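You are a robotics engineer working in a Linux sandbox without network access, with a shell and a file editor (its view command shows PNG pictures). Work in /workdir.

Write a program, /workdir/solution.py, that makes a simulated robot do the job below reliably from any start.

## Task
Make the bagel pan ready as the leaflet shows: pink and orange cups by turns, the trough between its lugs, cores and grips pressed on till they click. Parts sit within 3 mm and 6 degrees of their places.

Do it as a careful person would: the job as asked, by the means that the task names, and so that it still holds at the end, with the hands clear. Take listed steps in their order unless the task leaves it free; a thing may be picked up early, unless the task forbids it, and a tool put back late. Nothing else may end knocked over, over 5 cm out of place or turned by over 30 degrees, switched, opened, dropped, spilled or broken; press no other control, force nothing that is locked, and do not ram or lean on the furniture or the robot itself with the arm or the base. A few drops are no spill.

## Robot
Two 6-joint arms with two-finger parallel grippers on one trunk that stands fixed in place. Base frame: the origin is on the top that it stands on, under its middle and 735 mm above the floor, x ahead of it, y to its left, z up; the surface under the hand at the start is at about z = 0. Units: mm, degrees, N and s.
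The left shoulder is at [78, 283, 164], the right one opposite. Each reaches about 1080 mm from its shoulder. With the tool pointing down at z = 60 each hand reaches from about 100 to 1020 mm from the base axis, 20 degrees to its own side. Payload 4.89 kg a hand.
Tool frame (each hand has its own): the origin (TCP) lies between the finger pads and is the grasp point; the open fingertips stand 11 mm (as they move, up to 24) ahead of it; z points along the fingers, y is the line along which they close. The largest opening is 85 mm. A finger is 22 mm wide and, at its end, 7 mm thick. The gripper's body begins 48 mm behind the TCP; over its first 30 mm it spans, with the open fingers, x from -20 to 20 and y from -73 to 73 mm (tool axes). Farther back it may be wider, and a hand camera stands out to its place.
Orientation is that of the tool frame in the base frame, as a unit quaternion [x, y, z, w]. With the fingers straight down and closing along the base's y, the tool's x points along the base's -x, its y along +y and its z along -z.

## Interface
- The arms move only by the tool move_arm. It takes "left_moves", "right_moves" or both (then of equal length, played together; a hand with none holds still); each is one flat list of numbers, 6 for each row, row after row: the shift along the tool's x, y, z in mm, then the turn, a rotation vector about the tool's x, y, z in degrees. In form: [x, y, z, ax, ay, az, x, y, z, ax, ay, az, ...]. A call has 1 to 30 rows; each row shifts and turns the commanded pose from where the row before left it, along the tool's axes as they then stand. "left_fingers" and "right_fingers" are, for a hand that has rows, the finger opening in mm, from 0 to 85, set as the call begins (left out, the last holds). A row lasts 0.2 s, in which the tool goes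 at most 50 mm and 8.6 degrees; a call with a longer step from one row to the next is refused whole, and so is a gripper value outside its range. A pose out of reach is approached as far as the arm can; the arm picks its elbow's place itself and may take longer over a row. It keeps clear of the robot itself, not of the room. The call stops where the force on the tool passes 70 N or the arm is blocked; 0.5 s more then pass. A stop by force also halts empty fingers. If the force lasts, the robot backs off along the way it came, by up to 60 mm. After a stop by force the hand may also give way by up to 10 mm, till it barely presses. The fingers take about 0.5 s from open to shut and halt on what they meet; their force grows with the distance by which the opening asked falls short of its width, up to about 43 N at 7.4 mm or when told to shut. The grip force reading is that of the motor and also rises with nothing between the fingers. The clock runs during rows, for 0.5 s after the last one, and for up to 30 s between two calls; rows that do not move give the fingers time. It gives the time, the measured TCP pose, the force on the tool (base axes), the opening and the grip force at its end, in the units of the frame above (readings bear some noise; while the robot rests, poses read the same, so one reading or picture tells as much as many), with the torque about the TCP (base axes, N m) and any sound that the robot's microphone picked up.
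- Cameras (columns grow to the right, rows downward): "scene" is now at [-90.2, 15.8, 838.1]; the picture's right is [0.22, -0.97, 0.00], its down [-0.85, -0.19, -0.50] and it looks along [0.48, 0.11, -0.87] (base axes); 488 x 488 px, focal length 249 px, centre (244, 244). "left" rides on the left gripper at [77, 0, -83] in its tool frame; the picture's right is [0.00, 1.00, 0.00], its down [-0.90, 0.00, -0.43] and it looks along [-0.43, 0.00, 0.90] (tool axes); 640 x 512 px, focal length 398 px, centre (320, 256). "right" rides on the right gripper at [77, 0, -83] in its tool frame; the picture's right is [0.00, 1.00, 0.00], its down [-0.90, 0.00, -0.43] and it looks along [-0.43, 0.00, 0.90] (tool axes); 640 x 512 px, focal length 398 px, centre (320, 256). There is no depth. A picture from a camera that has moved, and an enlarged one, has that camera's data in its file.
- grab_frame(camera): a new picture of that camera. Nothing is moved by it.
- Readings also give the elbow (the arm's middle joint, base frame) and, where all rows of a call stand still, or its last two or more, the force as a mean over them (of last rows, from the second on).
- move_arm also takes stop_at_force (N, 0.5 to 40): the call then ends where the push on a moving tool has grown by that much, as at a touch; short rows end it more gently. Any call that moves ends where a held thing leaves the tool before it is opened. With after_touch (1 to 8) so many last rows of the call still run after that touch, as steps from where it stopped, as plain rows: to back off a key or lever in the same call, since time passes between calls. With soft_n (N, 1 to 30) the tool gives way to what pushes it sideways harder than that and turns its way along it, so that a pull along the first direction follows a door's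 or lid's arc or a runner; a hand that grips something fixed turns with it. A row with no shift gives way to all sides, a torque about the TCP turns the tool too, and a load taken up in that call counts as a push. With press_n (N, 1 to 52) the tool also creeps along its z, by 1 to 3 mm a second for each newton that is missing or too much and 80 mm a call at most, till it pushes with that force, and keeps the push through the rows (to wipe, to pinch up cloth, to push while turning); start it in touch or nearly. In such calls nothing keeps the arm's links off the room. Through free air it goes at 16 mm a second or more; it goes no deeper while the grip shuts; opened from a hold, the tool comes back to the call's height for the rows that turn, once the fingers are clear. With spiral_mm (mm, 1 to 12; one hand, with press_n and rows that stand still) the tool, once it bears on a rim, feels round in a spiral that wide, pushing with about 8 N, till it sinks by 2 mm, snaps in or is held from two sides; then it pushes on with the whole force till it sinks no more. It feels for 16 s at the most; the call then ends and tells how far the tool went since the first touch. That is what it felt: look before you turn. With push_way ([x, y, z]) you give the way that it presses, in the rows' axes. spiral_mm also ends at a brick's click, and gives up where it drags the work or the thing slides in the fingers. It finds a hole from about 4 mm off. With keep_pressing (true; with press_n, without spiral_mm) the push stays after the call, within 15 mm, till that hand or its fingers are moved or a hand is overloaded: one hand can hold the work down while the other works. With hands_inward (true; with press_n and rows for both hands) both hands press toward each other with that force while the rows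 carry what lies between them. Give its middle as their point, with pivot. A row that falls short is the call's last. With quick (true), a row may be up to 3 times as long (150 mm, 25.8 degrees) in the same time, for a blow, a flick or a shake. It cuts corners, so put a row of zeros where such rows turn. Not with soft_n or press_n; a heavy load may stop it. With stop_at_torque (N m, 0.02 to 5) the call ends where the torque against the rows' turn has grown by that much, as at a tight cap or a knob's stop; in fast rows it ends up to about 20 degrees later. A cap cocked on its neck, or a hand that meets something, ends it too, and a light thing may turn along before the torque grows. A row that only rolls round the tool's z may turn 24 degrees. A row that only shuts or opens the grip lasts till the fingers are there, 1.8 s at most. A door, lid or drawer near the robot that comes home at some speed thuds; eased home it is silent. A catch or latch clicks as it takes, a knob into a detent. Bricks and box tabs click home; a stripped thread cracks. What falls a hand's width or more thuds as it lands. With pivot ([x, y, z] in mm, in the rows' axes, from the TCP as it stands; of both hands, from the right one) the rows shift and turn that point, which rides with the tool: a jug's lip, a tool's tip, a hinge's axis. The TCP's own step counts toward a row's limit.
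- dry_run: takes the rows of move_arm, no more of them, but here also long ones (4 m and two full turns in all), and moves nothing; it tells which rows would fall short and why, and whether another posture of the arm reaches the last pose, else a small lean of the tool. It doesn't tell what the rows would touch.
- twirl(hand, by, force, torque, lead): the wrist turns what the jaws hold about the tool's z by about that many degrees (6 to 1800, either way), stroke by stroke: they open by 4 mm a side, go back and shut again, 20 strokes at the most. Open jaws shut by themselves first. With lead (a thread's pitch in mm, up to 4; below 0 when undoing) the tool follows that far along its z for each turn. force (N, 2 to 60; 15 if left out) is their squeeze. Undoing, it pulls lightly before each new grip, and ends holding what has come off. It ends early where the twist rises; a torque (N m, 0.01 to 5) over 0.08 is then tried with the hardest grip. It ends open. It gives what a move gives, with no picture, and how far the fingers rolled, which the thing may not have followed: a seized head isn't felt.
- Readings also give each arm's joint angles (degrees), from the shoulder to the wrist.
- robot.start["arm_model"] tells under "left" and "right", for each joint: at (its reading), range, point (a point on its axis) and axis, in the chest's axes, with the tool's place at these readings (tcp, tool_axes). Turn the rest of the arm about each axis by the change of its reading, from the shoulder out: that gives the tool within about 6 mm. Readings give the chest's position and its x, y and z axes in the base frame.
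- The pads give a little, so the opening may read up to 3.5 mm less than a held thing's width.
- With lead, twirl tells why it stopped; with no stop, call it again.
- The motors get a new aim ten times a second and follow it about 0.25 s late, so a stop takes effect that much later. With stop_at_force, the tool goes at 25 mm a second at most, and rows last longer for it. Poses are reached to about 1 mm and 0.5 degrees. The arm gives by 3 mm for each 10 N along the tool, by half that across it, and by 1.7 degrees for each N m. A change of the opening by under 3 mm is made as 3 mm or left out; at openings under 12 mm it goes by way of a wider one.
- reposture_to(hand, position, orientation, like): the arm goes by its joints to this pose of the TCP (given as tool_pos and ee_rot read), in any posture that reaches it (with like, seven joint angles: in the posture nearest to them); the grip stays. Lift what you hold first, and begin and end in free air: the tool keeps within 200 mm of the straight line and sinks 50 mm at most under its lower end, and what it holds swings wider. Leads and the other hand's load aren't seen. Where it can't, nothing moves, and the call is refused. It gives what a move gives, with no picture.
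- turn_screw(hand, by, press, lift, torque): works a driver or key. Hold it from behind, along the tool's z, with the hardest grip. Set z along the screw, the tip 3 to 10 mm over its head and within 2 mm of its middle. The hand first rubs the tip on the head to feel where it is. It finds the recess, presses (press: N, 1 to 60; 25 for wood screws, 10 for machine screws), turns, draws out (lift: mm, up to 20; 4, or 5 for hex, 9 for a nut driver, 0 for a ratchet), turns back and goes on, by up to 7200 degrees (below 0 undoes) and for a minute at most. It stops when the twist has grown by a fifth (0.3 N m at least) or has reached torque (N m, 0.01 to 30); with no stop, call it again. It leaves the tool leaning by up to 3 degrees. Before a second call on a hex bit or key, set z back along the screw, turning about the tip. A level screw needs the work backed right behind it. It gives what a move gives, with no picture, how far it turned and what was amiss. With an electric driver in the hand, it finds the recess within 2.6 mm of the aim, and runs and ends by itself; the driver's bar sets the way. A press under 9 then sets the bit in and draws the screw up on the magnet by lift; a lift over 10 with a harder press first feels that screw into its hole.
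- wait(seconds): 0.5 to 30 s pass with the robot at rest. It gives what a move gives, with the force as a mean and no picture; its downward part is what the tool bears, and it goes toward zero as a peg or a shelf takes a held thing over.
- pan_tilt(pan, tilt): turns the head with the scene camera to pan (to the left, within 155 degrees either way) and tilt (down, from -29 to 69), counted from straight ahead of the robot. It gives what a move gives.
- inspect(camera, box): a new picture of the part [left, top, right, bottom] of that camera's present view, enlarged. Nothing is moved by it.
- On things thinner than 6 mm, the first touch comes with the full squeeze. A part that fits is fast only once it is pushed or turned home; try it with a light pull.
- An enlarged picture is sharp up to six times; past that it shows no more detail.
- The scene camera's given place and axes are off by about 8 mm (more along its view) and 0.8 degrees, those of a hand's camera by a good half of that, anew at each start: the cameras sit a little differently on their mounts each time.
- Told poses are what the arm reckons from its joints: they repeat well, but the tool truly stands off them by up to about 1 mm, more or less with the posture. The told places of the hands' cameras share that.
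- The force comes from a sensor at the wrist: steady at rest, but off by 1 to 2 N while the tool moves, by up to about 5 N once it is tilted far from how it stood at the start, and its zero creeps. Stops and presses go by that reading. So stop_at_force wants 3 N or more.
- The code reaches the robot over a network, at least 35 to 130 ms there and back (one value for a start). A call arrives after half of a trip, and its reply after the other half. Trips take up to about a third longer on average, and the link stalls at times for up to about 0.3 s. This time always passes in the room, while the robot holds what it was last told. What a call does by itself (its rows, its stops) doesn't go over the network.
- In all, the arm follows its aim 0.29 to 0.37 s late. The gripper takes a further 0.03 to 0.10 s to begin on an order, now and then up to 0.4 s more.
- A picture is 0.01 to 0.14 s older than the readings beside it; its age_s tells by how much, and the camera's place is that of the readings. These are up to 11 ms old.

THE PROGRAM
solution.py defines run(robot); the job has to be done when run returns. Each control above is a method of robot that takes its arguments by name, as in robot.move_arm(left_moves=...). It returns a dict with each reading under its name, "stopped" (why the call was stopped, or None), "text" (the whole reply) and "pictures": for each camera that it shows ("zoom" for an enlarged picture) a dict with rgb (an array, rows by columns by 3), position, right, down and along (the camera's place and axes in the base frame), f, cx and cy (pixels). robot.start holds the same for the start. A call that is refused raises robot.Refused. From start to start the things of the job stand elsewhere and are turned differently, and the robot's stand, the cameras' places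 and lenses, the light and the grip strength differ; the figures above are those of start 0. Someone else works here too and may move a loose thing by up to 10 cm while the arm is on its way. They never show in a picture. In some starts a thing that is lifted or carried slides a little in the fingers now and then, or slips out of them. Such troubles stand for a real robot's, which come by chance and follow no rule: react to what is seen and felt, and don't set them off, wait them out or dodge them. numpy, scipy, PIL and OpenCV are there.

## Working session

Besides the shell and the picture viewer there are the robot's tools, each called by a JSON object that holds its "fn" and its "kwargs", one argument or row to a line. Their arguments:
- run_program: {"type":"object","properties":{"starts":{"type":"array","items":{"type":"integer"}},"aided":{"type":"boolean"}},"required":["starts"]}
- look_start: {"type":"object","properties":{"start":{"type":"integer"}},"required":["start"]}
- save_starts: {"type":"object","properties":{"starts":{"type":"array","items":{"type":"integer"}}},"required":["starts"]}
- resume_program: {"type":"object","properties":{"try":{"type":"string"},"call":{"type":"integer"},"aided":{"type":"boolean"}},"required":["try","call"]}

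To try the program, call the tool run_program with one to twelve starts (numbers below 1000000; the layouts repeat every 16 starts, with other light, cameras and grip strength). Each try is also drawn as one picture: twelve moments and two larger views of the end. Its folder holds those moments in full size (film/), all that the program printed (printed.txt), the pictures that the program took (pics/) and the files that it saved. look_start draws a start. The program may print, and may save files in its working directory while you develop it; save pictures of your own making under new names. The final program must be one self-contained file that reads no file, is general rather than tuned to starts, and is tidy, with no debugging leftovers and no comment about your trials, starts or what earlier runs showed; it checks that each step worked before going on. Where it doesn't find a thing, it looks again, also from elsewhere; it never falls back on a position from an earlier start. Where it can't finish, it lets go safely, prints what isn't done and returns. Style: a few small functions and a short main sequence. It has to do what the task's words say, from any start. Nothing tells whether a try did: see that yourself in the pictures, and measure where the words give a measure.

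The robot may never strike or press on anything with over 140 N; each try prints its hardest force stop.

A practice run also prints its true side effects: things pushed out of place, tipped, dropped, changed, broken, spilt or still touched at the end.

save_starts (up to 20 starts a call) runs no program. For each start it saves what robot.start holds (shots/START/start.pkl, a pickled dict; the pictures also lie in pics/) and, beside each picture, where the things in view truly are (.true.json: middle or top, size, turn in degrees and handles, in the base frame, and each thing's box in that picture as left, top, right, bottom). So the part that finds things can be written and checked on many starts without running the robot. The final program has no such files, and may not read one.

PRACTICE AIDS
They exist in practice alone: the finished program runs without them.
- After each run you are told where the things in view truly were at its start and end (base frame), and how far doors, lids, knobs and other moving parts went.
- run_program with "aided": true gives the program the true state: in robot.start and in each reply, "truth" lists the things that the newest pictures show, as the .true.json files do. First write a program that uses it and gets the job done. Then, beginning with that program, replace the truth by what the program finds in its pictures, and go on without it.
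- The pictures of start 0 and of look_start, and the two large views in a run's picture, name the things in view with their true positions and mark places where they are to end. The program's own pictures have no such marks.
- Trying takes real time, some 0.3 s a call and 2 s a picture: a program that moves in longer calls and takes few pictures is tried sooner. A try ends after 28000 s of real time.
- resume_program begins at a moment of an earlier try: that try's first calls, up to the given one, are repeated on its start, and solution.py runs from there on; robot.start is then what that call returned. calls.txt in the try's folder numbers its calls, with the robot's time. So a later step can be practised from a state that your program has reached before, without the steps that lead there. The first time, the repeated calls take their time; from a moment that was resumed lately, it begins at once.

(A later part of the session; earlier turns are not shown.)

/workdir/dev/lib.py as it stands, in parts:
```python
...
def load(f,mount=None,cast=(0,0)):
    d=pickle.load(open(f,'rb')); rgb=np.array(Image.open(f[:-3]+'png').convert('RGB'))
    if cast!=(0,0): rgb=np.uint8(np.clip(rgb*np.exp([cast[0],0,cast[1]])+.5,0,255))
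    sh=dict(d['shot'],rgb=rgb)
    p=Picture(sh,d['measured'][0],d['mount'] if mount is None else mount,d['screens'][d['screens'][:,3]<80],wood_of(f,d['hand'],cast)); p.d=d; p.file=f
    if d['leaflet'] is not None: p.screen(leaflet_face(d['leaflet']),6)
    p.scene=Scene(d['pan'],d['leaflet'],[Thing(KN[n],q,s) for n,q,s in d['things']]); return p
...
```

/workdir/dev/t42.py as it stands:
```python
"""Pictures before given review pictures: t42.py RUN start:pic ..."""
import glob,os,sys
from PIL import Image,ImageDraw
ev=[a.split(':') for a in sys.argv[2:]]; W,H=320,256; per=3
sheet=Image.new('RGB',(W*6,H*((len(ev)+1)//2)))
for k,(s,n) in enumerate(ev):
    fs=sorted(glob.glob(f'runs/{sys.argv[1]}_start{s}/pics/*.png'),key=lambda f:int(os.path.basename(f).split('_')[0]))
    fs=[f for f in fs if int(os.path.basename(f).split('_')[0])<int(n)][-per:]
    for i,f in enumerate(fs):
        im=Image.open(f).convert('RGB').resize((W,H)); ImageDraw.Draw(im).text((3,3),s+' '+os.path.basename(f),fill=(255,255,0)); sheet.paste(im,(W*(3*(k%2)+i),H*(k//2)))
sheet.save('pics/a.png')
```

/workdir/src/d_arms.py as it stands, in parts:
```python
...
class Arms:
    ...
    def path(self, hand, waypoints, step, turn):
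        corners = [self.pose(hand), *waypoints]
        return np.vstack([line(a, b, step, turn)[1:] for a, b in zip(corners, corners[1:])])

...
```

View /workdir/pics/a.png

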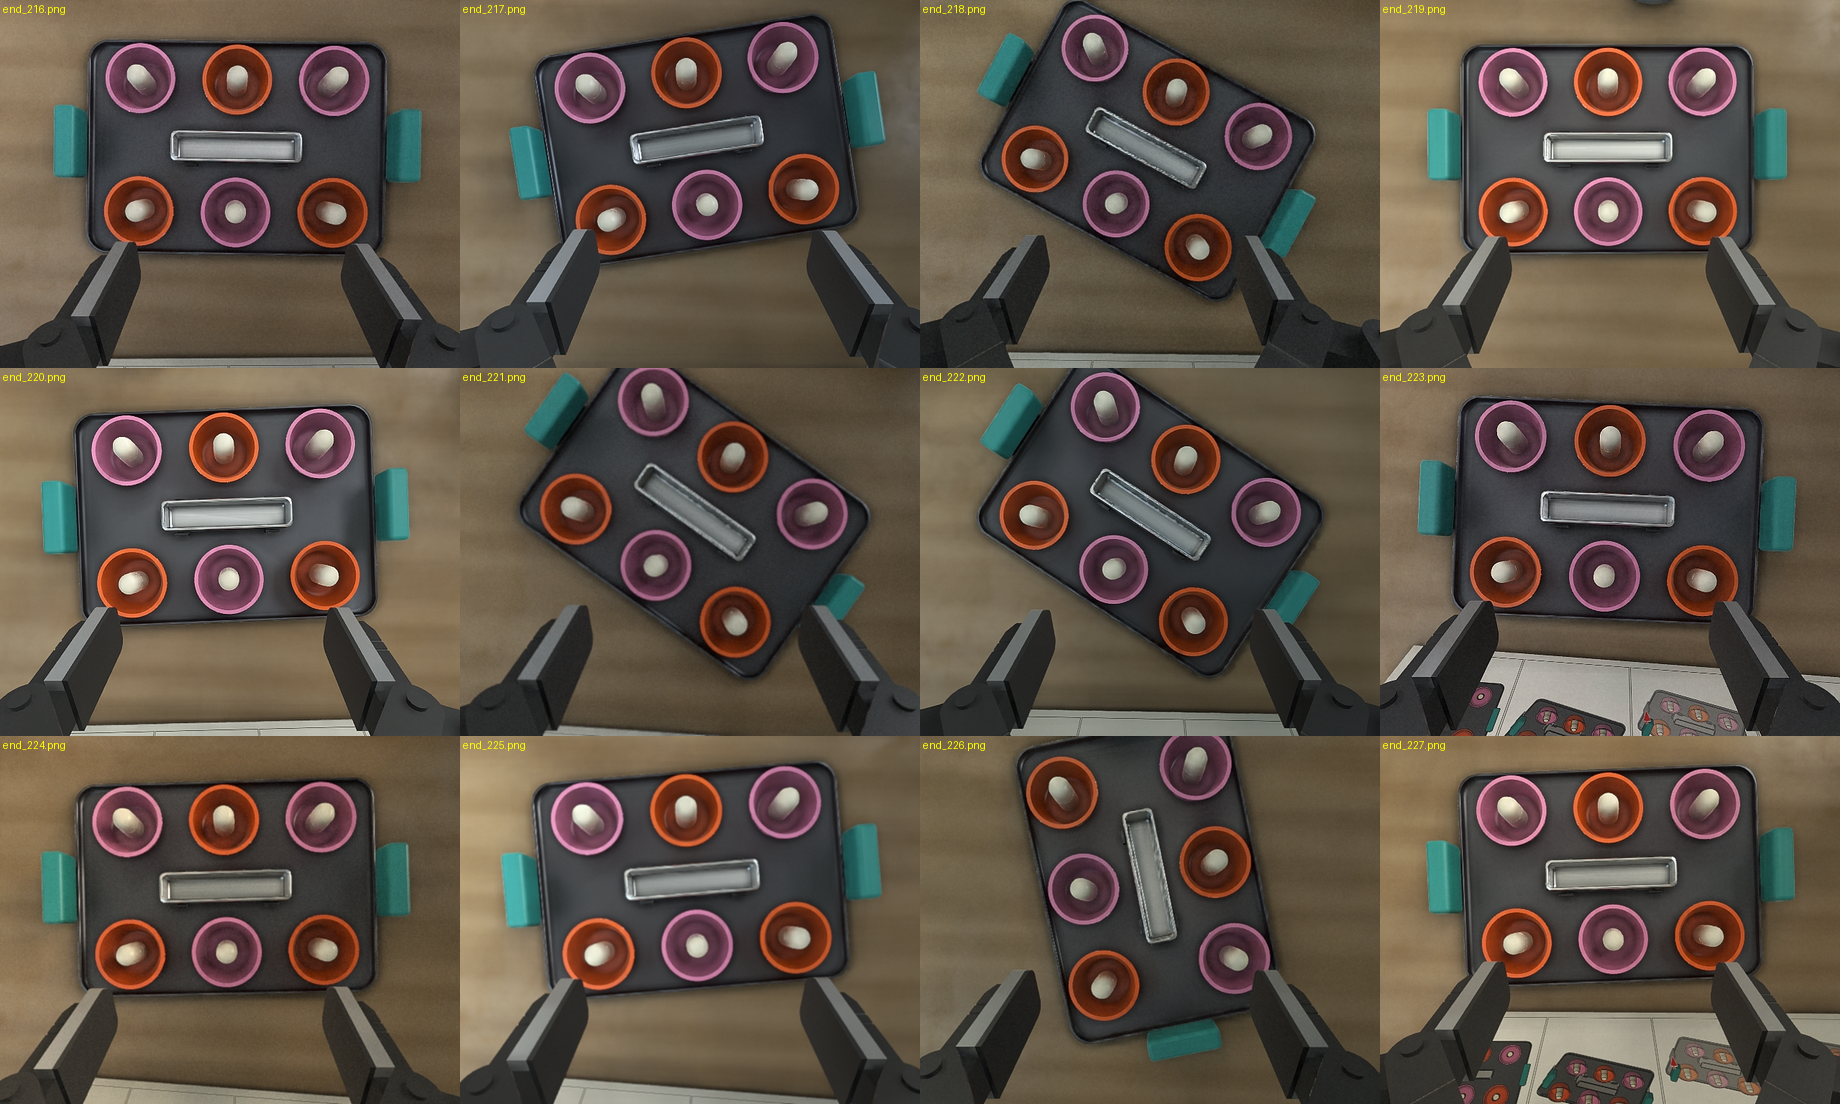

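View /workdir/pics/b.png

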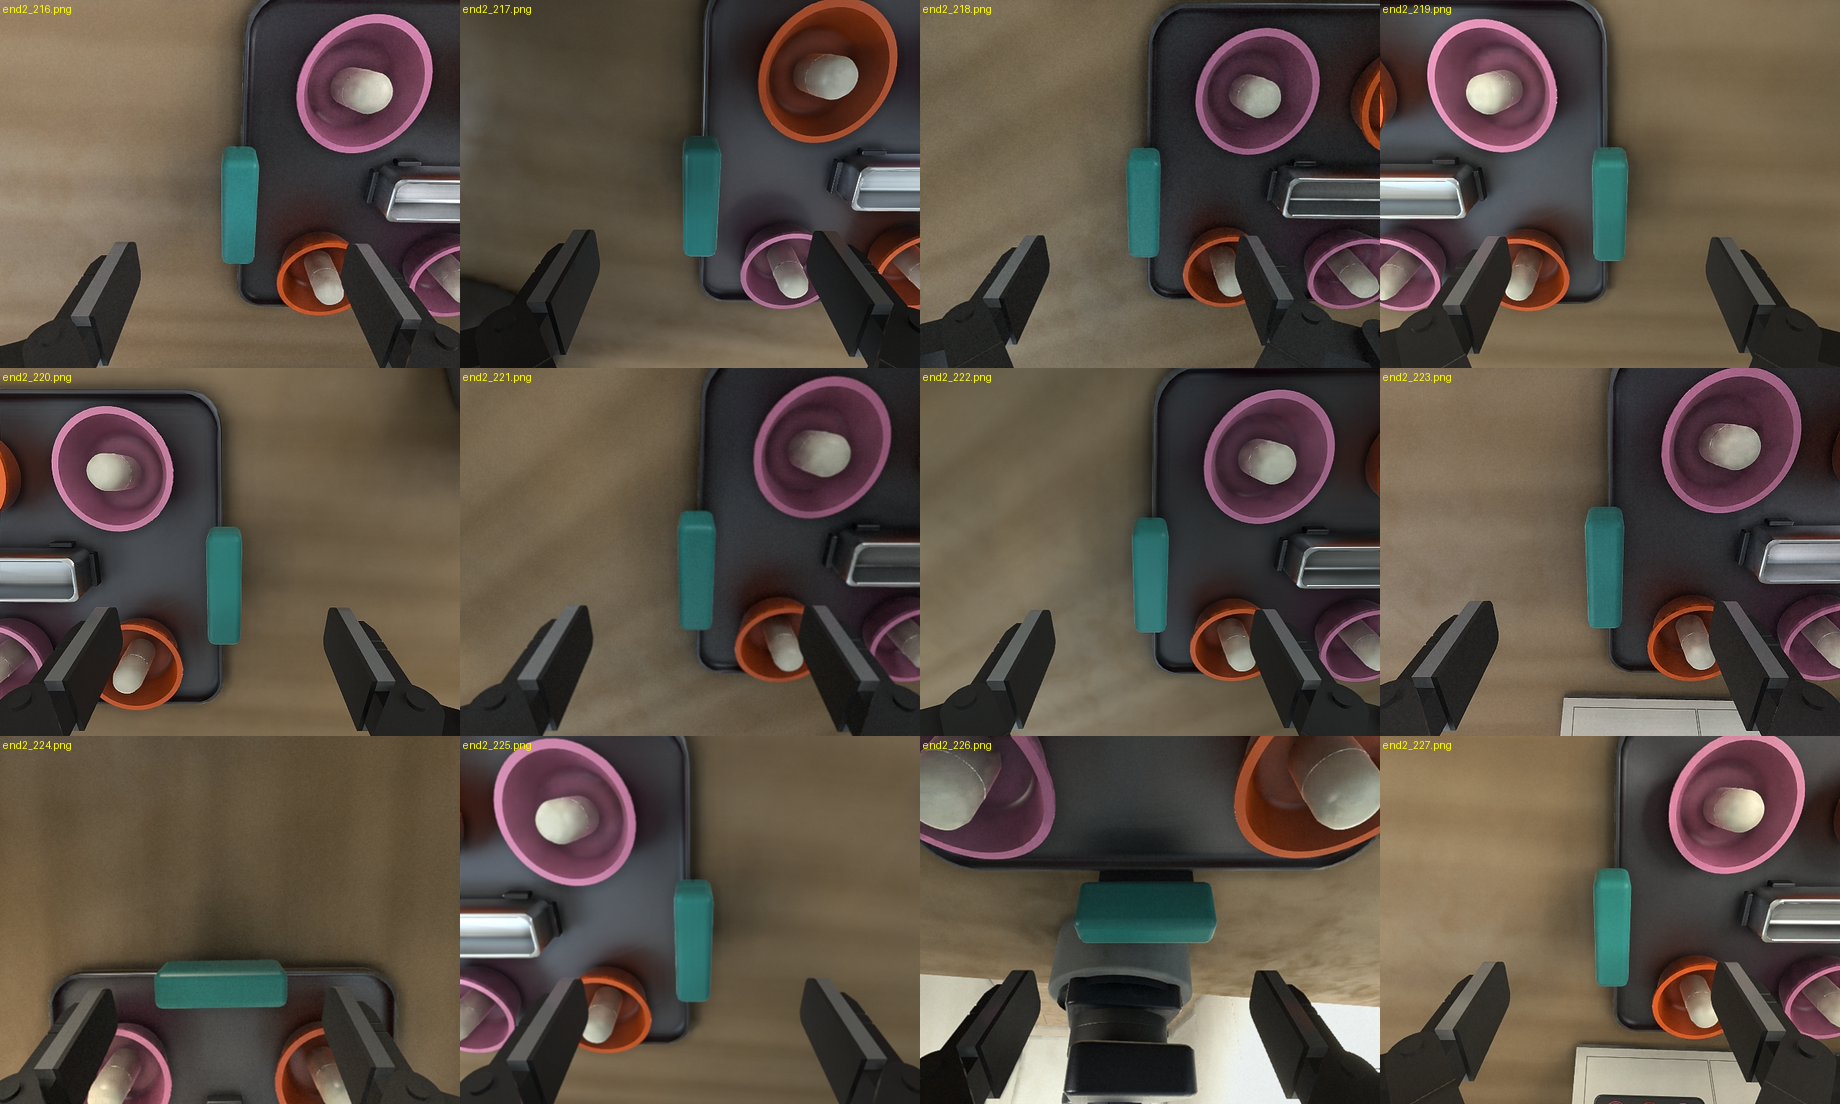

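```bash
cd /workdir && cat > dev/t45.py <<'EOF'
import numpy as np
D={
216:((341,11,90),[(280,-77),(400,-78),(282,99),(281,11),(401,10),(401,99),(400,-78),(280,-77)],(341,11,-91),[(342,157,-91),(339,-136,-90)]),
217:((274,105,-81),[(202,182),(320,202),(229,9),(215,96),(334,114),(347,28),(347,27)],(275,105,-81),[(252,250,99),(297,-40,-81)]),
218:((326,53,-118),[(232,4),(337,-53),(315,159),(273,81),(380,24),(421,102),(379,24)],(326,52,-118),[(395,182,-118),(257,-76,-118)]),
219:((200,-45,-90),[(139,42),(259,43),(141,-134),(140,-46),(260,-45),(261,-133)],(200,-45,-90),[(199,101,90),(201,-192,-89)]),
220:((216,83,-88),[(152,169),(272,173),(159,-7),(156,81),(276,85),(279,-3),(275,85)],(216,84,-88),[(221,-63,-88),(210,229,-88)]),
221:((321,103,54),[(222,66),(319,-4),(324,209),(272,138),(370,68),(421,140),(324,210),(319,-3),(221,66)],(322,104,-126),[(407,222,-126),(236,-16,-126)]),
222:((331,-54,-123),[(233,-95),(332,-160),(329,53),(281,-21),(382,-87),(430,-13),(333,-160),(381,-87)],(331,-53,-123),[(411,69,-123),(251,-176,-123)]),
223:((380,-27,-92),[(317,-113),(437,-117),(324,63),(320,-25),(440,-29),(443,59),(436,-117),(317,-112)],(380,-27,-92),[(385,120,-92),(374,-173,88)]),
224:((328,121,-89),[(267,209),(268,121),(269,33),(387,210),(388,122),(390,34),(389,34)],(328,121,-89),[(330,-25,-89),(326,268,-89)]),
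225:((327,-31,-85),[(260,52),(380,62),(274,-123),(267,-35),(386,-26),(394,-114),(387,-26)],(328,-30,-85),[(339,-177,-85),(315,115,95)]),
226:((235,30,12),[(136,71),(223,89),(247,-29),(161,-47),(309,106),(333,-11),(137,71)],(235,30,-169),[(378,59,-168),(91,0,12)]),
227:((239,3,-88),[(176,89),(295,94),(182,-87),(179,1),(298,6),(302,-82)],(238,4,-88),[(244,-143,-88),(233,150,92)]),
}
seats=np.array([(a,b) for a in(-88,0,88) for b in(-60,60)]); gs=np.array([(146.3,0),(-146.3,0)])
for s,(p,c,t,g) in D.items():
    a=np.radians(p[2]); R=np.array([[np.cos(a),np.sin(a)],[-np.sin(a),np.cos(a)]]); L=lambda q:R@(np.array(q[:2])-p[:2])
    an=lambda q:abs((q[2]-p[2]+90)%180-90)
    print(s,'cups/cores %.1f'%max(np.linalg.norm(seats-L(q),axis=1).min() for q in c),'trough %.1f %d'%(np.linalg.norm(L(t)),an(t)),'grips %.1f %d'%(max(np.linalg.norm(gs-L(q),axis=1).min() for q in g),max(an(q) for q in g)))
EOF
python3 dev/t45.py; sed -n '/^def run/,$p' solution.py; grep -n "^def \|^class \|    def " solution.py | tail -60
```

```text
216 cups/cores 1.4 trough 0.0 1 grips 2.1 1
217 cups/cores 1.2 trough 1.0 0 grips 1.0 0
218 cups/cores 1.3 trough 1.0 0 grips 0.4 0
219 cups/cores 1.4 trough 0.0 0 grips 1.2 1
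220 cups/cores 1.0 trough 1.0 0 grips 0.9 0
221 cups/cores 1.7 trough 1.4 0 grips 1.2 0
222 cups/cores 1.5 trough 1.0 0 grips 0.8 0
223 cups/cores 0.9 trough 0.0 0 grips 0.9 0
224 cups/cores 1.2 trough 0.0 0 grips 0.9 0
225 cups/cores 1.3 trough 1.4 0 grips 0.8 0
226 cups/cores 1.1 trough 0.0 1 grips 1.4 0
227 cups/cores 1.3 trough 1.4 0 grips 1.2 0
def run(robot):
    scene = Scene()
    arms = Arms(robot, scene)
    try:
        start_up(arms)
        for kind in KINDS:
            look_for(arms, kind)
        fit_all(arms)
    except Trouble as trouble:
        left = [f"{len(scene.open_seats(kind))} x {kind.name}" for kind in KINDS if scene.open_seats(kind)]
        print(f"Stopped: {trouble}. Not fitted: {', '.join(left) or 'nothing, but the last check is missing'}.")
    for hand in SIDE:
        with suppress(Trouble):
            arms.travel(hand, [PARKED[hand]])
841:def calibrate(pictures, mount, pan):
843:    def shape(change):
851:def guesses(picture, scene, kind, evidence, blob):
877:def slot_evidence(picture, pose):
887:def share(picture, kind, pose, hues):
893:def refine(picture, kind, pose, least_in_view=0.55):
904:def evidence_of(picture, scene, kind):
923:def best_fit(picture, scene, kind, evidence, blob):
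932:def patches(picture, kind, evidence):
943:def sightings(picture, scene, kind):
963:def stray(picture, scene, kind):
975:def track_things(scene, picture):
997:def track_pan(scene, picture):
1006:def refind_pan(scene, picture):
1017:def is_seated(picture, thing):
1028:class Arms:
1031:    def __init__(self, robot, scene):
1037:    def measured(self, hand):
1041:    def pose(self, hand):
1046:    def opening(self, hand):
1049:    def holds(self, hand):
1052:    def rows(self, hand, poses):
1060:    def path(self, hand, waypoints, step, turn):
1064:    def can_follow(self, hand, waypoints):
1072:    def play(self, hand, rows, fingers=None, **options):
1083:    def follow(self, hand, waypoints, fingers=None, step=40.0, **options):
1099:    def go(self, hand, waypoints, fingers=None, **options):
1109:    def lower(self, hand, pose, force, step=3.0):
1113:    def set_fingers(self, hand, opening):
1120:    def lift(self, hand, height):
1124:    def find_route(self, hand, goal, balls, then=()):
1131:    def first_route(self, hand, goal, balls, then=()):
1137:    def travel(self, hand, goals, grasp=None):
1146:    def look(self, hand, grasp=None):
1166:def survey(arms):
1184:def calibrate_hand(arms, hand, overviews):
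1205:def start_up(arms):
1221:def observe(arms, hand, grasp=None):
1226:def look_at(arms, point, distance, yaw):
1236:def look_for(arms, kind, yaw=0.0):
1245:def look_for_lost(arms, kind, yaw):
1266:def approach(arms, moves):
1279:def set_out(arms, kind):
1293:def aim(arms, grasp):
1312:def pick(arms, grasp):
1333:def let_go(arms, grasp, height):
1339:def carry(arms, move):
1345:def line_up(arms, move):
1366:def view_pan(arms, hand, grasp=None):
1377:def insert(arms, move, nudge):
1393:def press_home(arms, hand, clicks):
1401:def leave(arms, move):
1415:def put_on_seat(arms, move):
1435:def put_on_table(arms, move):
1449:def put_aside(arms, grasp):
1464:def bring_one(arms, kind, yaw):
1483:def review(arms):
1493:def next_kind(scene):
1497:def fit_all(arms):
1518:def run(robot):
```

```bash
cd /workdir && sed -n 1215,1517p solution.py
```

```text
    leaflet = find_leaflet(pictures)
    scene.leaflet = scene.leaflet if leaflet is None else leaflet
    for picture in pictures + close_ups:
        track_things(scene, picture)


def observe(arms, hand, grasp=None):
    """Brings the loose things up to date with a new picture, and returns those that it shows."""
    return track_things(arms.scene, arms.look(hand, grasp))


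def look_at(arms, point, distance, yaw):
    """Observes a point on the table with the nearer hand, if that can get there, and returns the picture."""
    hand = "left" if point[1] > 0 else "right"
    if not arms.travel(hand, viewpoints(arms.scene, hand, np.array([*point[:2], 0.0]), distance, yaw + YAWS)):
        return None
    picture = arms.look(hand)
    track_things(arms.scene, picture)
    return picture


def look_for(arms, kind, yaw=0.0):
    """Looks over the table, part by part, while things of a kind are lacking or only such as could not be picked."""
    scene = arms.scene
    first = 1 if sum(thing.pose[1] for thing in scene.loose(kind)) > 0 else -1
    for x, y in [(x, y * side) for side in (first, -first) for x, y in LOOKOUTS]:
        if scene.lacks(kind) or min(map(scene.failures, scene.loose(kind)), default=0) > 1:
            look_at(arms, (x, y), 340, yaw - 90 * np.sign(y) * (x < 150))


def look_for_lost(arms, kind, yaw):
    """Looks round the place where a thing went missing, then closer; returns the thing if it lies askew."""
    scene, thing = arms.scene, None
    for distance in (340, 250):
        if not (scene.lacks(kind) and kind in scene.last_seen):
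            return None
        picture = look_at(arms, scene.last_seen[kind], distance, yaw)
        thing = picture and stray(picture, scene, kind)
        if thing:
            scene.last_seen[kind] = thing.pose
    return thing if scene.lacks(kind) else None


# ---------------------------------------------------------------- picking and placing

MOST_STEPS, MOST_TROUBLES = 150, 11  # in all, and troubles in a row
# Where a thing is tried on its seat, across and along the pan; the pan is measured anew before each round.
NUDGES = ([(0, 0), (0, 1.3), (0, -1.3)], [(0, 0), (1.2, 0), (-1.2, 0), (0, 2.6), (0, -2.6)],
          [(1, 1.3), (-1, 1.3), (-1, -1.3), (1, -1.3)])


def approach(arms, moves):
    """Takes a hand above the thing of the first of these transfers that the arm can make, and returns that one."""
    for _, move in zip(range(16), (move for move in moves if not move.grasp.refused)):
        grasp = move.grasp
        route = arms.find_route(grasp.hand, grasp.above, hand_balls(85, grasp.opening), [grasp.pose])
        grasp.refused = not route
        onward = route and next(routes(arms.scene, grasp.hand, grasp.above, move.hover, grasp.balls()), None)
        if onward and arms.can_follow(grasp.hand, [*route, *onward, move.release]):
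            arms.go(grasp.hand, route, grasp.opening)
            return move
    return None


def set_out(arms, kind):
    """Chooses the next transfer of a thing of this kind, and takes a hand above that thing."""
    scene, seat = arms.scene, arms.scene.next_seat(kind)
    things = sorted(scene.loose(kind), key=lambda t: (not scene.over_pan(t.pose), scene.failures(t), t.pose[4],
                                                      -np.hypot(t.pose[0] - 60, abs(t.pose[1]) - 420)))
    for plan in (sure_transfers, shifts, direct_transfers, making_room):
        for thing in things:
            if move := approach(arms, plan(scene, thing, seat)):
                return move
    for thing in things:
        scene.forget(thing)
    raise Trouble(f"no {kind.name} is where a hand can take it")


def aim(arms, grasp):
    """Looks at a thing from above it and returns the grasp that suits it as it lies now."""
    scene, thing, before = arms.scene, grasp.thing, grasp.thing.pose
    if thing not in observe(arms, grasp.hand):
        if thing in scene.things:
            scene.failed.append(grasp.pose)
        scene.forget(thing)
        raise Trouble(f"the {thing.kind.name} is not where it was")
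    change = thing.pose - before
    change[3] = wrap(change[3], 360 if before[4] else 180) * (before[4] == 90 or not thing.kind.round)
    thing.pose = before + change
    pose = grasp.pose + change
    pose[:3] = thing.pose[:3] - tool_axes(pose) @ ((before[:3] - grasp.pose[:3]) @ tool_axes(grasp.pose))
    if length(thing.pose, before) > 25 or np.isinf(landing_costs(
            scene, grasp.hand, pose[None], (grasp.opening, grasp.width), CARRY, scene.low_blocks([thing]))):
        raise Trouble(f"the {thing.kind.name} has to be taken another way")
    return replace(grasp, pose=pose)


def pick(arms, grasp):
    """Takes a thing and lifts it; returns the grasp as the hand came to stand."""
    hand, kind = grasp.hand, grasp.thing.kind
    arms.go(hand, [grasp.above])
    arms.lower(hand, grasp.pose, 7, 5)
    if arms.pose(hand)[2] < grasp.pose[2] + 2:
        arms.set_fingers(hand, 0)
    if not (arms.holds(hand) and -5 - kind.gives < arms.opening(hand) - grasp.width < 3):
        arms.scene.failed.append(grasp.pose)
        let_go(arms, grasp, grasp.above[2])
        observe(arms, hand)
        raise Trouble(f"the fingers did not get hold of the {kind.name}")
    arms.scene.forget(grasp.thing)
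    miss = (arms.measured(hand)[0] - grasp.pose[:3]) @ tool_axes(grasp.pose)
    grasp = replace(grasp, pose=grasp.pose + [*tool_axes(grasp.pose) @ (miss * [1, 0, 1]), 0, 0])
    if cramped(grasp.thing):
        arms.follow(hand, [grasp.pose + [*axes(grasp.pose * [1, 1, 1, 1, 0]) @ [25, 0, 5], 0, 0]], step=8.0)
    arms.lift(hand, grasp.above[2])
    return grasp


def let_go(arms, grasp, height):
    arms.set_fingers(grasp.hand, loosened(grasp.width))
    arms.lift(grasp.hand, height)
    arms.set_fingers(grasp.hand, 85)


def carry(arms, move):
    """Takes a held thing above its target."""
    if not (move and arms.holds(move.grasp.hand) and arms.travel(move.grasp.hand, [move.hover], move.grasp)):
        raise Trouble("a part could not be carried to its place")


def line_up(arms, move):
    """Carries a thing over its seat and measures the pan there; returns the transfer that then fits."""
    scene, grasp, seat = arms.scene, move.grasp, move.seat
    hand, kind = grasp.hand, grasp.thing.kind
    for _ in range(4):
        carry(arms, move)
        seen = track_pan(scene, arms.look(hand, grasp))
        if not seen:
            view_pan(arms, hand, grasp)
        target = scene.seat_pose(kind, seat)
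        target[3] = move.target[3] + wrap(target[3] - move.target[3], 180) * (not kind.round)
        release = release_poses(grasp, target, [target[3]])[0]
        if length(release, move.release) < (12 if seen else 3):
            move = replace(move, release=release, target=target)
            if not seen:
                carry(arms, move)
            return move
        move = onto_seat(scene, grasp, seat)
    raise Trouble(f"the {kind.name} could not be lined up with its seat")


def view_pan(arms, hand, grasp=None):
    """Finds the pan afresh from high above it, and returns that picture."""
    scene = arms.scene
    for distance, yaw in ((290, 0), (380, 60), (380, -60)):
        if arms.travel(hand, viewpoints(scene, hand, scene.pan[:3], distance, yaw + YAWS), grasp):
            picture = arms.look(hand, grasp)
            if refind_pan(scene, picture):
                return picture
    raise Trouble("the pan was not found again")


def insert(arms, move, nudge):
    """Lowers a thing into its seat and presses it home if it has to click; tells whether it went in.

    A cup is only set on the tip of its pin: its hole lets it slide down once the fingers stop squeezing it."""
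    hand, kind, clicks = move.grasp.hand, move.grasp.thing.kind, arms.clicks
    release = move.release + [*axes(move.target) @ [*nudge, 0], 0, 0]
    arms.lift(hand, release[2] + kind.entry + 5)
    met = arms.holds(hand) and (arms.lower(hand, raised(release, kind.entry + 5), 7, 5)
                                or arms.lower(hand, raised(release, -5), kind.push, 1.5))
    if not (met and arms.holds(hand)) or arms.pose(hand)[2] > release[2] + kind.entry + 2.5:
        raise Trouble(f"the {kind.name} has slid in the fingers, or something is in its way")
    if arms.pose(hand)[2] > release[2] + kind.caught:
        return False
    return not kind.clicks or press_home(arms, hand, clicks)


def press_home(arms, hand, clicks):
    """Presses a held thing down till more than so many catches hold; tells whether they do."""
    for force in (22, 32):
        if arms.clicks <= clicks:
            arms.lower(hand, raised(arms.pose(hand), -force / 2), force, 1.5)
    return arms.clicks > clicks


def leave(arms, move):
    """Lets go of a fitted thing, and presses it home again if its catch pops open; tells whether all catches hold."""
    hand, clicks, low = move.grasp.hand, arms.clicks, arms.pose(move.grasp.hand)
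    let_go(arms, move.grasp, move.hover[2])
    for _ in range(3):
        if arms.clicks < clicks:
            arms.set_fingers(hand, loosened(move.grasp.width))
            arms.lower(hand, low, 7, 5)
            arms.set_fingers(hand, 0)
            press_home(arms, hand, clicks - 1)
            let_go(arms, move.grasp, move.hover[2])
    return arms.clicks >= clicks


def put_on_seat(arms, move):
    """Fits a held thing, lets it go and checks that it has clicked or is seen on its seat."""
    scene, hand, kind = arms.scene, move.grasp.hand, move.grasp.thing.kind
    for nudges in NUDGES:
        move = line_up(arms, move)
        if any(insert(arms, move, nudge) for nudge in nudges):
            break
        arms.lift(hand, move.hover[2])
    else:
        raise Trouble(f"the {kind.name} does not go onto its seat")
    fast = leave(arms, move)
    thing, picture = Thing(kind, move.target, move.seat), arms.look(hand)
    scene.things.append(thing)
    track_pan(scene, picture)
    if not (fast if kind.clicks else is_seated(picture, thing)):
        scene.forget(thing)
        raise Trouble(f"the {kind.name} is not on its seat")
    track_things(scene, picture)


def put_on_table(arms, move):
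    carry(arms, move)
    hand = move.grasp.hand
    observe(arms, hand, move.grasp)
    if not transfer(arms.scene, move.grasp, move.target, [move.target[3]]):
        raise Trouble("a place on the table is no longer free")
    arms.lower(hand, raised(move.release, -6), 4)
    let_go(arms, move.grasp, move.hover[2])
    thing = Thing(move.grasp.thing.kind, move.target)
    arms.scene.things.append(thing)
    if thing not in observe(arms, hand):
        arms.scene.forget(thing)


def put_aside(arms, grasp):
    """Puts a thing that is still held back on the table as it lay; failing that, on whatever is under it."""
    scene, hand, thing = arms.scene, grasp.hand, grasp.thing
    arms.lift(hand, grasp.above[2])
    for spot in free_spots(scene, hand, thing):
        with suppress(Trouble):
            if arms.holds(hand):
                return put_on_table(arms, onto_table(scene, grasp, spot, thing.pose[4]))
    if arms.holds(hand):
        arms.lower(hand, raised(arms.pose(hand), grasp.pose[2] - arms.pose(hand)[2]), 4)
    scene.last_seen[thing.kind] = arms.pose(hand)
    let_go(arms, grasp, grasp.above[2])
    observe(arms, hand)


def bring_one(arms, kind, yaw):
    """Brings a thing of this kind onto a seat, or a step nearer to that; tells whether it is on its seat."""
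    scene, askew = arms.scene, look_for_lost(arms, kind, yaw)
    if askew and scene.failures(askew) < 4 and (move := approach(arms, clearings(scene, askew))):
        grasp = move.grasp
    else:
        look_for(arms, kind, yaw)
        move = set_out(arms, kind)
        grasp = aim(arms, move.grasp)
    grasp = pick(arms, grasp)
    move = replace(move, grasp=grasp, release=release_poses(grasp, move.target, [move.target[3]])[0])
    try:
        (put_on_seat if move.seat else put_on_table)(arms, move)
    except Trouble:
        put_aside(arms, grasp)
        raise
    return bool(move.seat)


def review(arms):
    """Looks at the pan as a whole and strikes off the things that no click holds if they are not on their seats."""
    scene = arms.scene
    picture = view_pan(arms, min(SIDE, key=lambda hand: length(arms.pose(hand), scene.pan)))
    fast = [t.seat[:2] for t in scene.things if t.seat and t.kind.clicks]
    for thing in [t for t in scene.things if t.seat and t.seat[:2] not in fast and not is_seated(picture, t)]:
        scene.forget(thing)
    track_things(scene, picture)


def next_kind(scene):
    return next(filter(scene.open_seats, KINDS), None)


def fit_all(arms):
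    """Fits the things in the leaflet's order, with a review after each step of it and after each trouble."""
    scene, troubles, doubt = arms.scene, 0, False
    for _ in range(MOST_STEPS):
        kind = next_kind(scene)
        try:
            if doubt:
                review(arms)
                doubt = False
            elif kind:
                if bring_one(arms, kind, 60.0 * troubles):
                    troubles, doubt = 0, not scene.open_seats(kind)
            else:
                return
        except Trouble:
            troubles, doubt = troubles + 1, not doubt
            if troubles > MOST_TROUBLES:
                raise
    raise Trouble("the job takes too many steps")
```

```bash
cd /workdir && cat > dev/t46.py <<'EOF'
"""Lists the overview pictures of the pan in unaided runs: t46.py RUN"""
import glob,json,os,sys,numpy as np
pans={216:(341,11),217:(274,105),218:(326,53),219:(200,-45),220:(216,83),221:(321,103),222:(331,-54),223:(380,-27),224:(328,121),225:(327,-31),226:(235,30),227:(239,3)}
for s,p in pans.items():
    fs=sorted(glob.glob(f'runs/{sys.argv[1]}_start{s}/pics/*.json'),key=lambda f:int(os.path.basename(f).split('_')[0]))
    out=[]
    for f in fs:
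        if 'scene' in f or 'true' in f: continue
        j=json.load(open(f))
        pos=np.array(j['position']); al=np.array(j.get('along',j.get('looks_along')))
        d=-pos[2]/al[2]; hit=pos+d*al
        if np.hypot(*(hit[:2]-p))<70 and d>270: out.append(os.path.basename(f)[:-5]+':%d'%d)
    print(s,len(fs),out)
EOF
cat $(ls runs/045_start216/pics/*.json | tail -1); python3 dev/t46.py 045
```

```text
{"position": [376.7, 12.5, 287.5], "right": [0.0037, 1.0, -0.004], "down": [1.0, -0.0037, 0.0073], "along": [0.0073, -0.004, -1.0], "f": 397.7, "cx": 320.0, "cy": 256.0, "age_s": 0.018}216 78 ['027_left:290', '030_left:301', '034_left:301', '037_left:321', '043_right:291', '047_right:301', '051_right:301', '054_right:321', '089_right:287', '157_left:287', '220_left:287', '340_right:287', '382_right:287', '462_right:287']
217 78 ['027_left:291', '031_left:301', '035_left:301', '038_left:321', '044_right:291', '048_right:302', '052_right:301', '055_right:321', '082_right:287', '151_left:287', '214_left:286', '382_right:287', '461_right:287']
218 69 ['027_left:290', '031_left:301', '035_left:301', '038_left:321', '044_right:290', '048_right:301', '052_right:300', '055_right:320', '088_right:286', '157_left:287', '220_left:288', '280_right:286', '372_right:285', '415_right:286']
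219 83 ['027_left:291', '031_left:301', '035_left:301', '038_left:321', '044_right:292', '048_right:302', '052_right:302', '055_right:321', '081_right:287', '151_left:287', '214_left:287', '433_right:288', '470_left:288', '513_right:287']
220 83 ['027_left:291', '031_left:301', '035_left:301', '038_left:321', '044_right:290', '048_right:301', '052_right:301', '055_right:321', '082_right:288', '170_left:287', '177_left:287', '243_left:287', '443_right:288', '488_left:287']
221 72 ['027_left:291', '031_left:301', '035_left:302', '038_left:321', '044_right:291', '048_right:302', '052_right:301', '055_right:322', '081_right:286', '150_left:287', '206_left:288', '232_left:287', '378_right:287', '421_right:287']
222 73 ['027_left:291', '030_left:301', '034_left:300', '037_left:321', '043_right:291', '047_right:301', '051_right:302', '054_right:321', '080_right:287', '150_left:287', '198_left:287', '221_left:287', '349_right:288', '429_right:286']
223 80 ['027_left:291', '030_left:301', '034_left:302', '037_left:322', '043_right:291', '047_right:301', '051_right:302', '054_right:321', '080_right:287', '149_left:288', '213_left:287', '314_right:287', '394_right:287', '473_right:287']
224 78 ['027_left:291', '031_left:302', '035_left:301', '038_left:320', '044_right:291', '048_right:302', '052_right:302', '055_right:322', '082_right:287', '151_left:287', '214_left:287', '231_right:287', '320_right:288', '405_right:287', '448_right:288']
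225 77 ['027_left:290', '031_left:301', '035_left:302', '038_left:322', '044_right:291', '048_right:302', '052_right:302', '055_right:322', '100_right:288', '168_left:287', '231_left:288', '357_right:287', '402_right:288', '462_right:287']
226 90 ['027_left:291', '031_left:302', '035_left:301', '038_left:321', '044_right:290', '048_right:301', '052_right:301', '055_right:321', '081_right:287', '150_left:288', '214_left:288', '315_right:287', '369_right:288', '387_right:287', '518_left:286', '531_left:286']
227 99 ['027_left:291', '030_left:301', '034_left:301', '037_left:321', '043_right:291', '047_right:301', '051_right:302', '054_right:321', '097_right:287', '181_left:287', '244_left:287', '323_left:287', '570_right:287', '612_right:287']
```

```bash
cd /workdir && python3 dev/t42.py 045 216:340 218:280 219:470 220:170 220:177 221:206 222:198 223:314 && cp pics/a.png pics/c1.png && python3 dev/t42.py 045 224:231 224:320 225:402 226:315 226:369 226:518 227:323 225:100 && cp pics/a.png pics/c2.png
```

```text
(no output)
```

View /workdir/pics/c1.png

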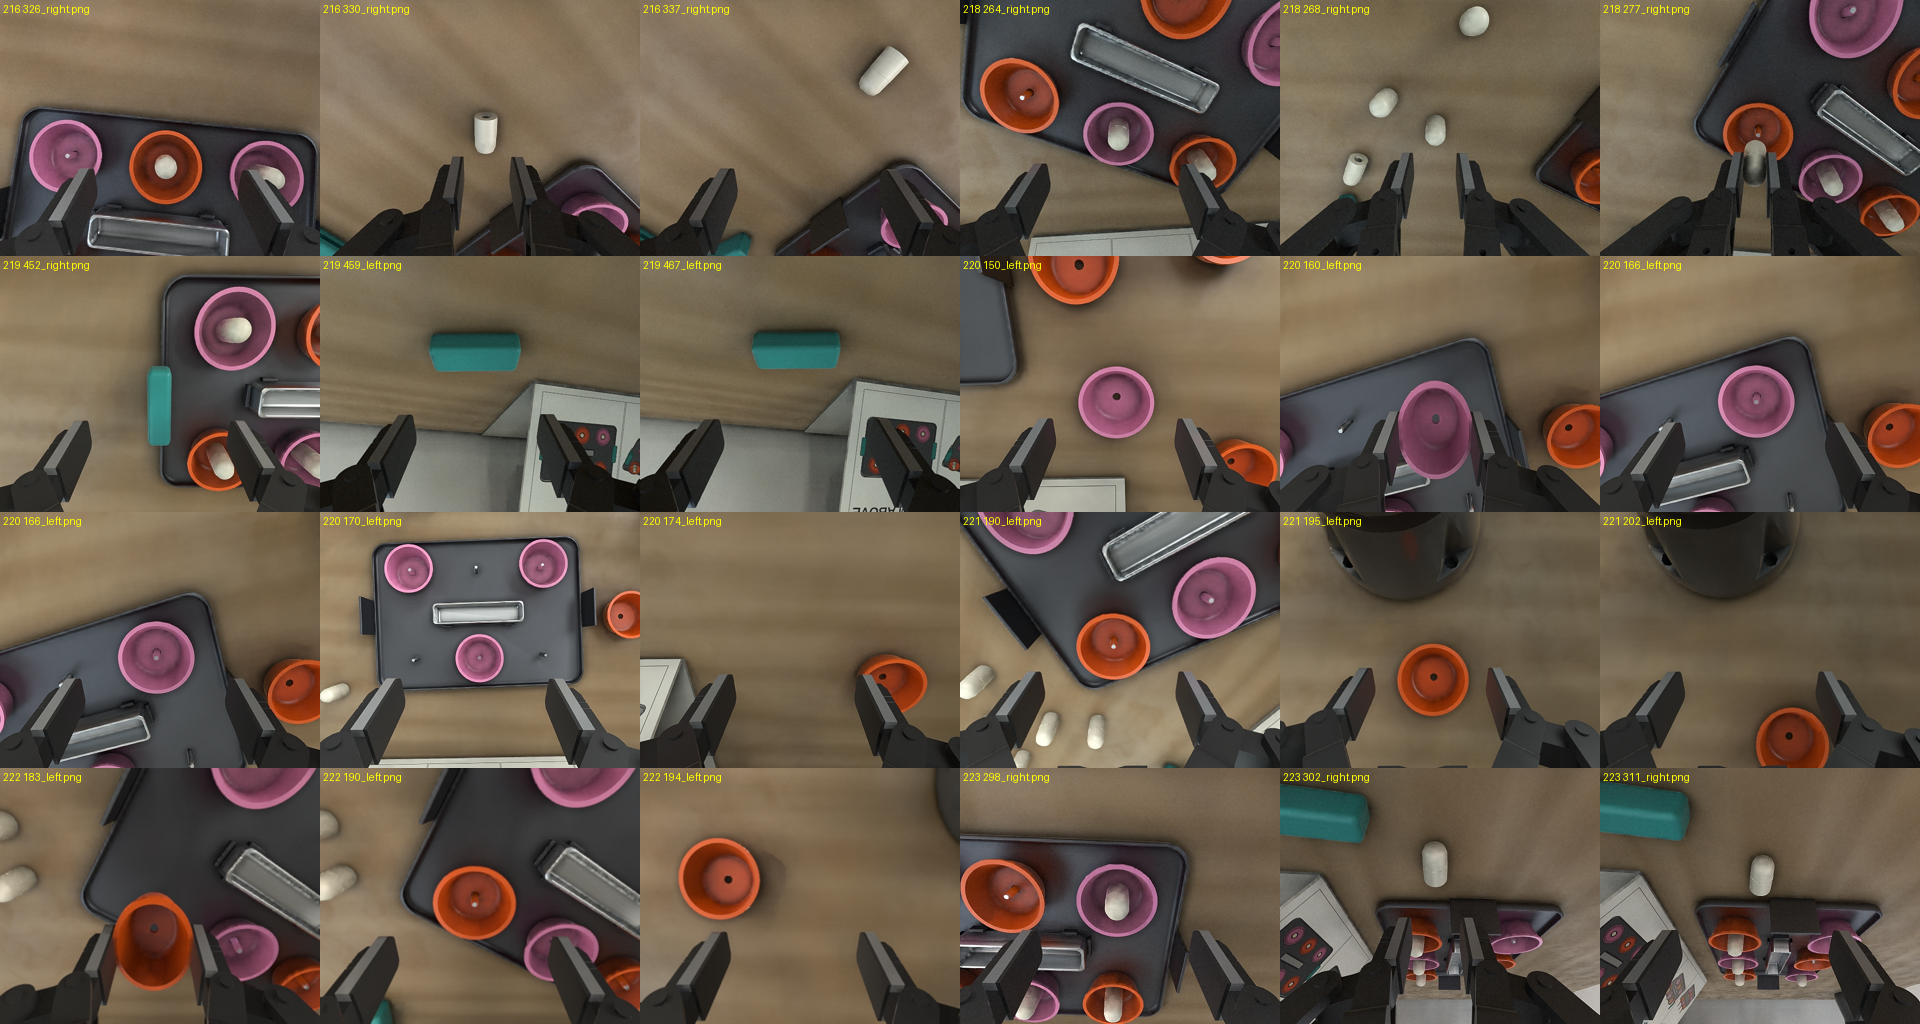

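View /workdir/pics/c2.png

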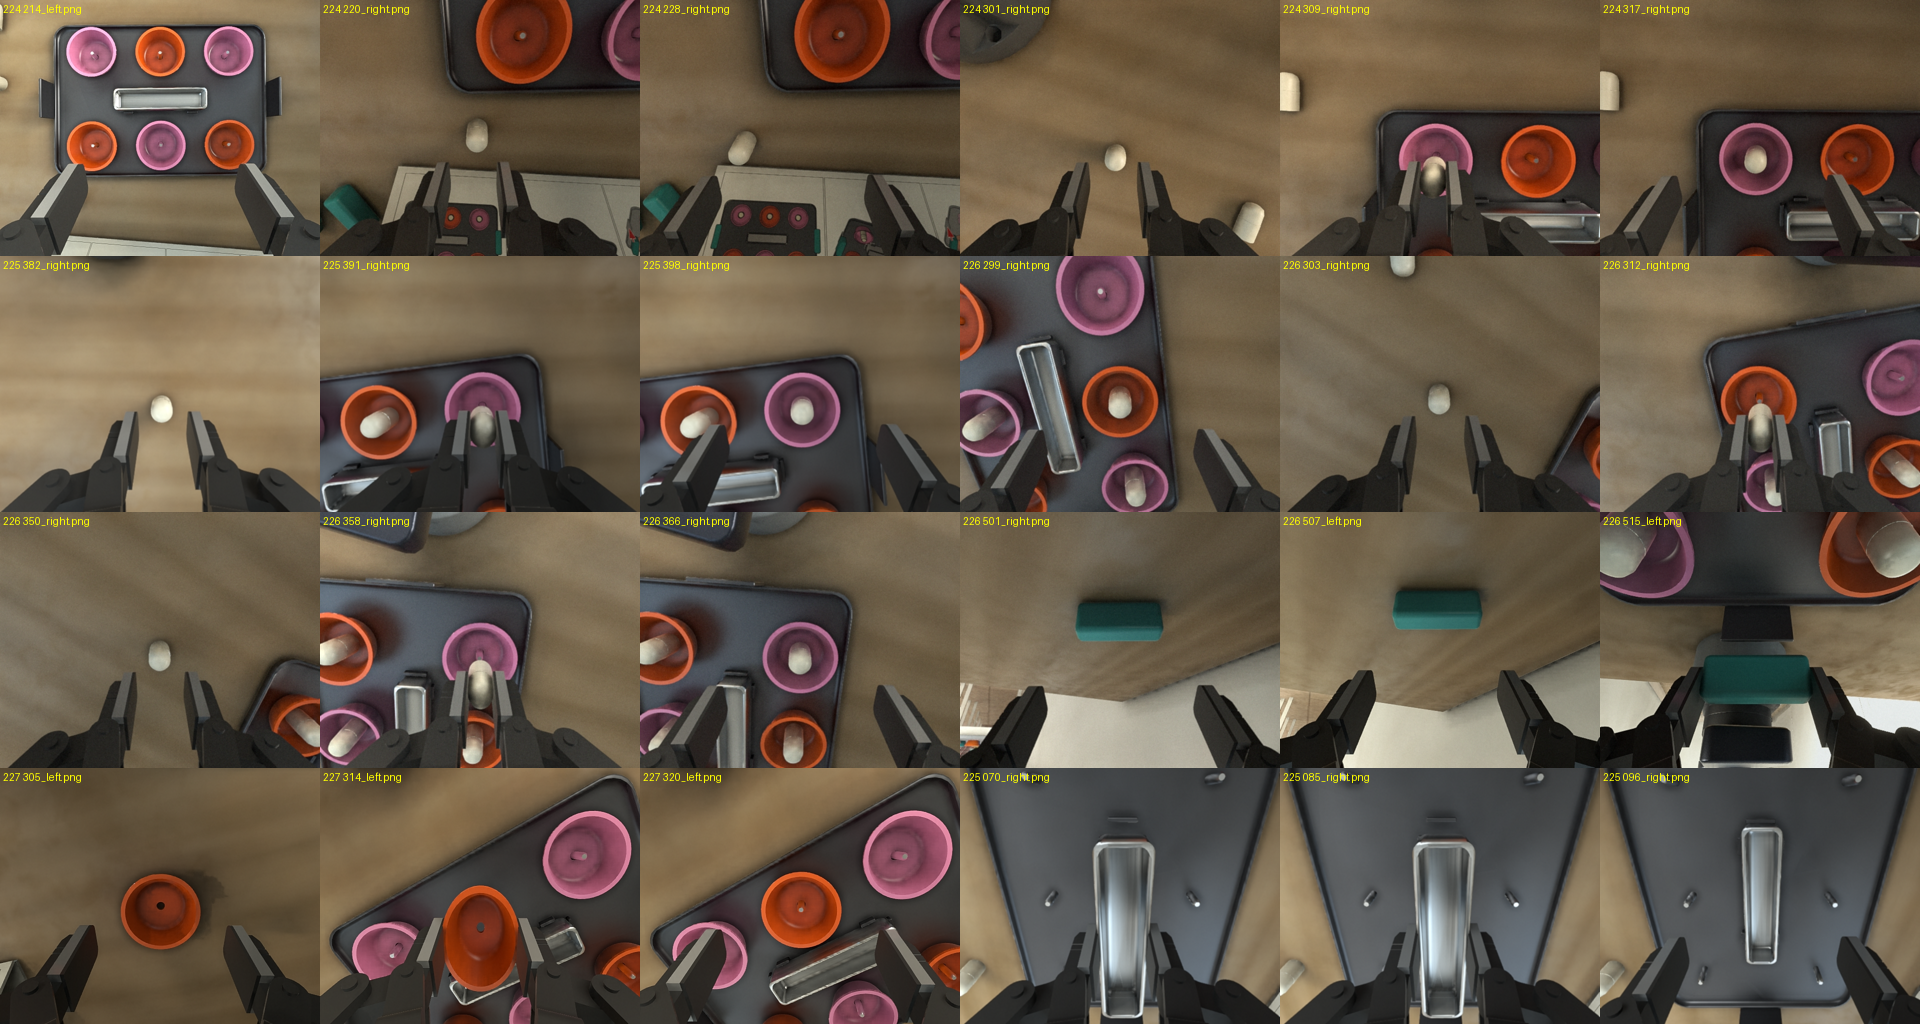

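```bash
cd /workdir && python3 dev/t42.py 045 224:321 224:345 224:365 225:357 226:387 227:244 227:97 227:181 && ls runs/045_start224/pics | grep png | tail -34 | tr '\n' ' '; echo; sed -n 270,305p runs/045_start224/calls.txt | tr '\n' ';'; echo; ls runs/045_start227/pics | grep png | tr '\n' ' '
```

```text
252_right.png 256_right.png 265_right.png 273_right.png 277_right.png 286_right.png 297_right.png 301_right.png 309_right.png 317_right.png 320_right.png 323_right.png 329_left.png 334_right.png 337_right.png 340_right.png 343_right.png 348_right.png 356_right.png 364_right.png 368_right.png 376_right.png 382_right.png 386_right.png 394_right.png 402_right.png 405_right.png 409_right.png 418_right.png 425_right.png 429_right.png 438_right.png 445_right.png 448_right.png 
270 357.6 s move_arm;271 357.7 s grab_frame;272 359.7 s move_arm;273 363.7 s move_arm;274 365.8 s move_arm;275 367.3 s move_arm;276 369.0 s move_arm;277 370.6 s move_arm;278 370.7 s grab_frame;279 373.0 s dry_run;280 374.8 s move_arm;281 374.9 s grab_frame;282 375.4 s dry_run;283 378.1 s move_arm;284 378.1 s grab_frame;285 378.6 s dry_run;286 381.2 s move_arm;287 381.3 s dry_run;288 384.0 s move_arm;289 384.0 s grab_frame;290 385.1 s dry_run;291 387.7 s move_arm;292 387.8 s dry_run;293 390.5 s move_arm;294 390.5 s grab_frame;295 390.9 s dry_run;296 394.3 s move_arm;297 394.4 s grab_frame;298 394.6 s dry_run;299 397.9 s move_arm;300 397.9 s grab_frame;301 398.1 s dry_run;302 400.6 s move_arm;303 400.7 s grab_frame;304 401.4 s dry_run;305 401.4 s dry_run;
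000_left.png 000_right.png 000_scene.png 008_left.png 012_left.png 017_right.png 021_right.png 027_left.png 030_left.png 034_left.png 037_left.png 043_right.png 047_right.png 051_right.png 054_right.png 060_left.png 064_left.png 070_right.png 074_right.png 078_right.png 088_right.png 094_right.png 097_right.png 104_left.png 114_left.png 120_left.png 124_left.png 134_left.png 147_left.png 168_left.png 178_left.png 181_left.png 186_left.png 195_left.png 201_left.png 206_left.png 214_left.png 221_left.png 225_left.png 234_left.png 241_left.png 244_left.png 248_left.png 257_left.png 263_left.png 268_left.png 276_left.png 283_left.png 287_left.png 296_left.png 301_left.png 305_left.png 314_left.png 320_left.png 323_left.png 330_right.png 338_right.png 346_right.png 350_right.png 358_right.png 366_right.png 378_right.png 387_right.png 392_right.png 396_right.png 405_right.png 412_right.png 418_right.png 427_right.png 432_right.png 437_right.png 445_right.png 452_right.png 456_right.png 465_right.png 470_right.png 474_right.png 483_right.png 488_right.png 492_right.png 501_right.png 508_right.png 512_right.png 522_right.png 527_right.png 533_right.png 542_right.png 547_right.png 551_right.png 559_right.png 567_right.png 570_right.png 574_right.png 582_right.png 590_right.png 594_right.png 602_right.png 609_right.png 612_right.png 
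```

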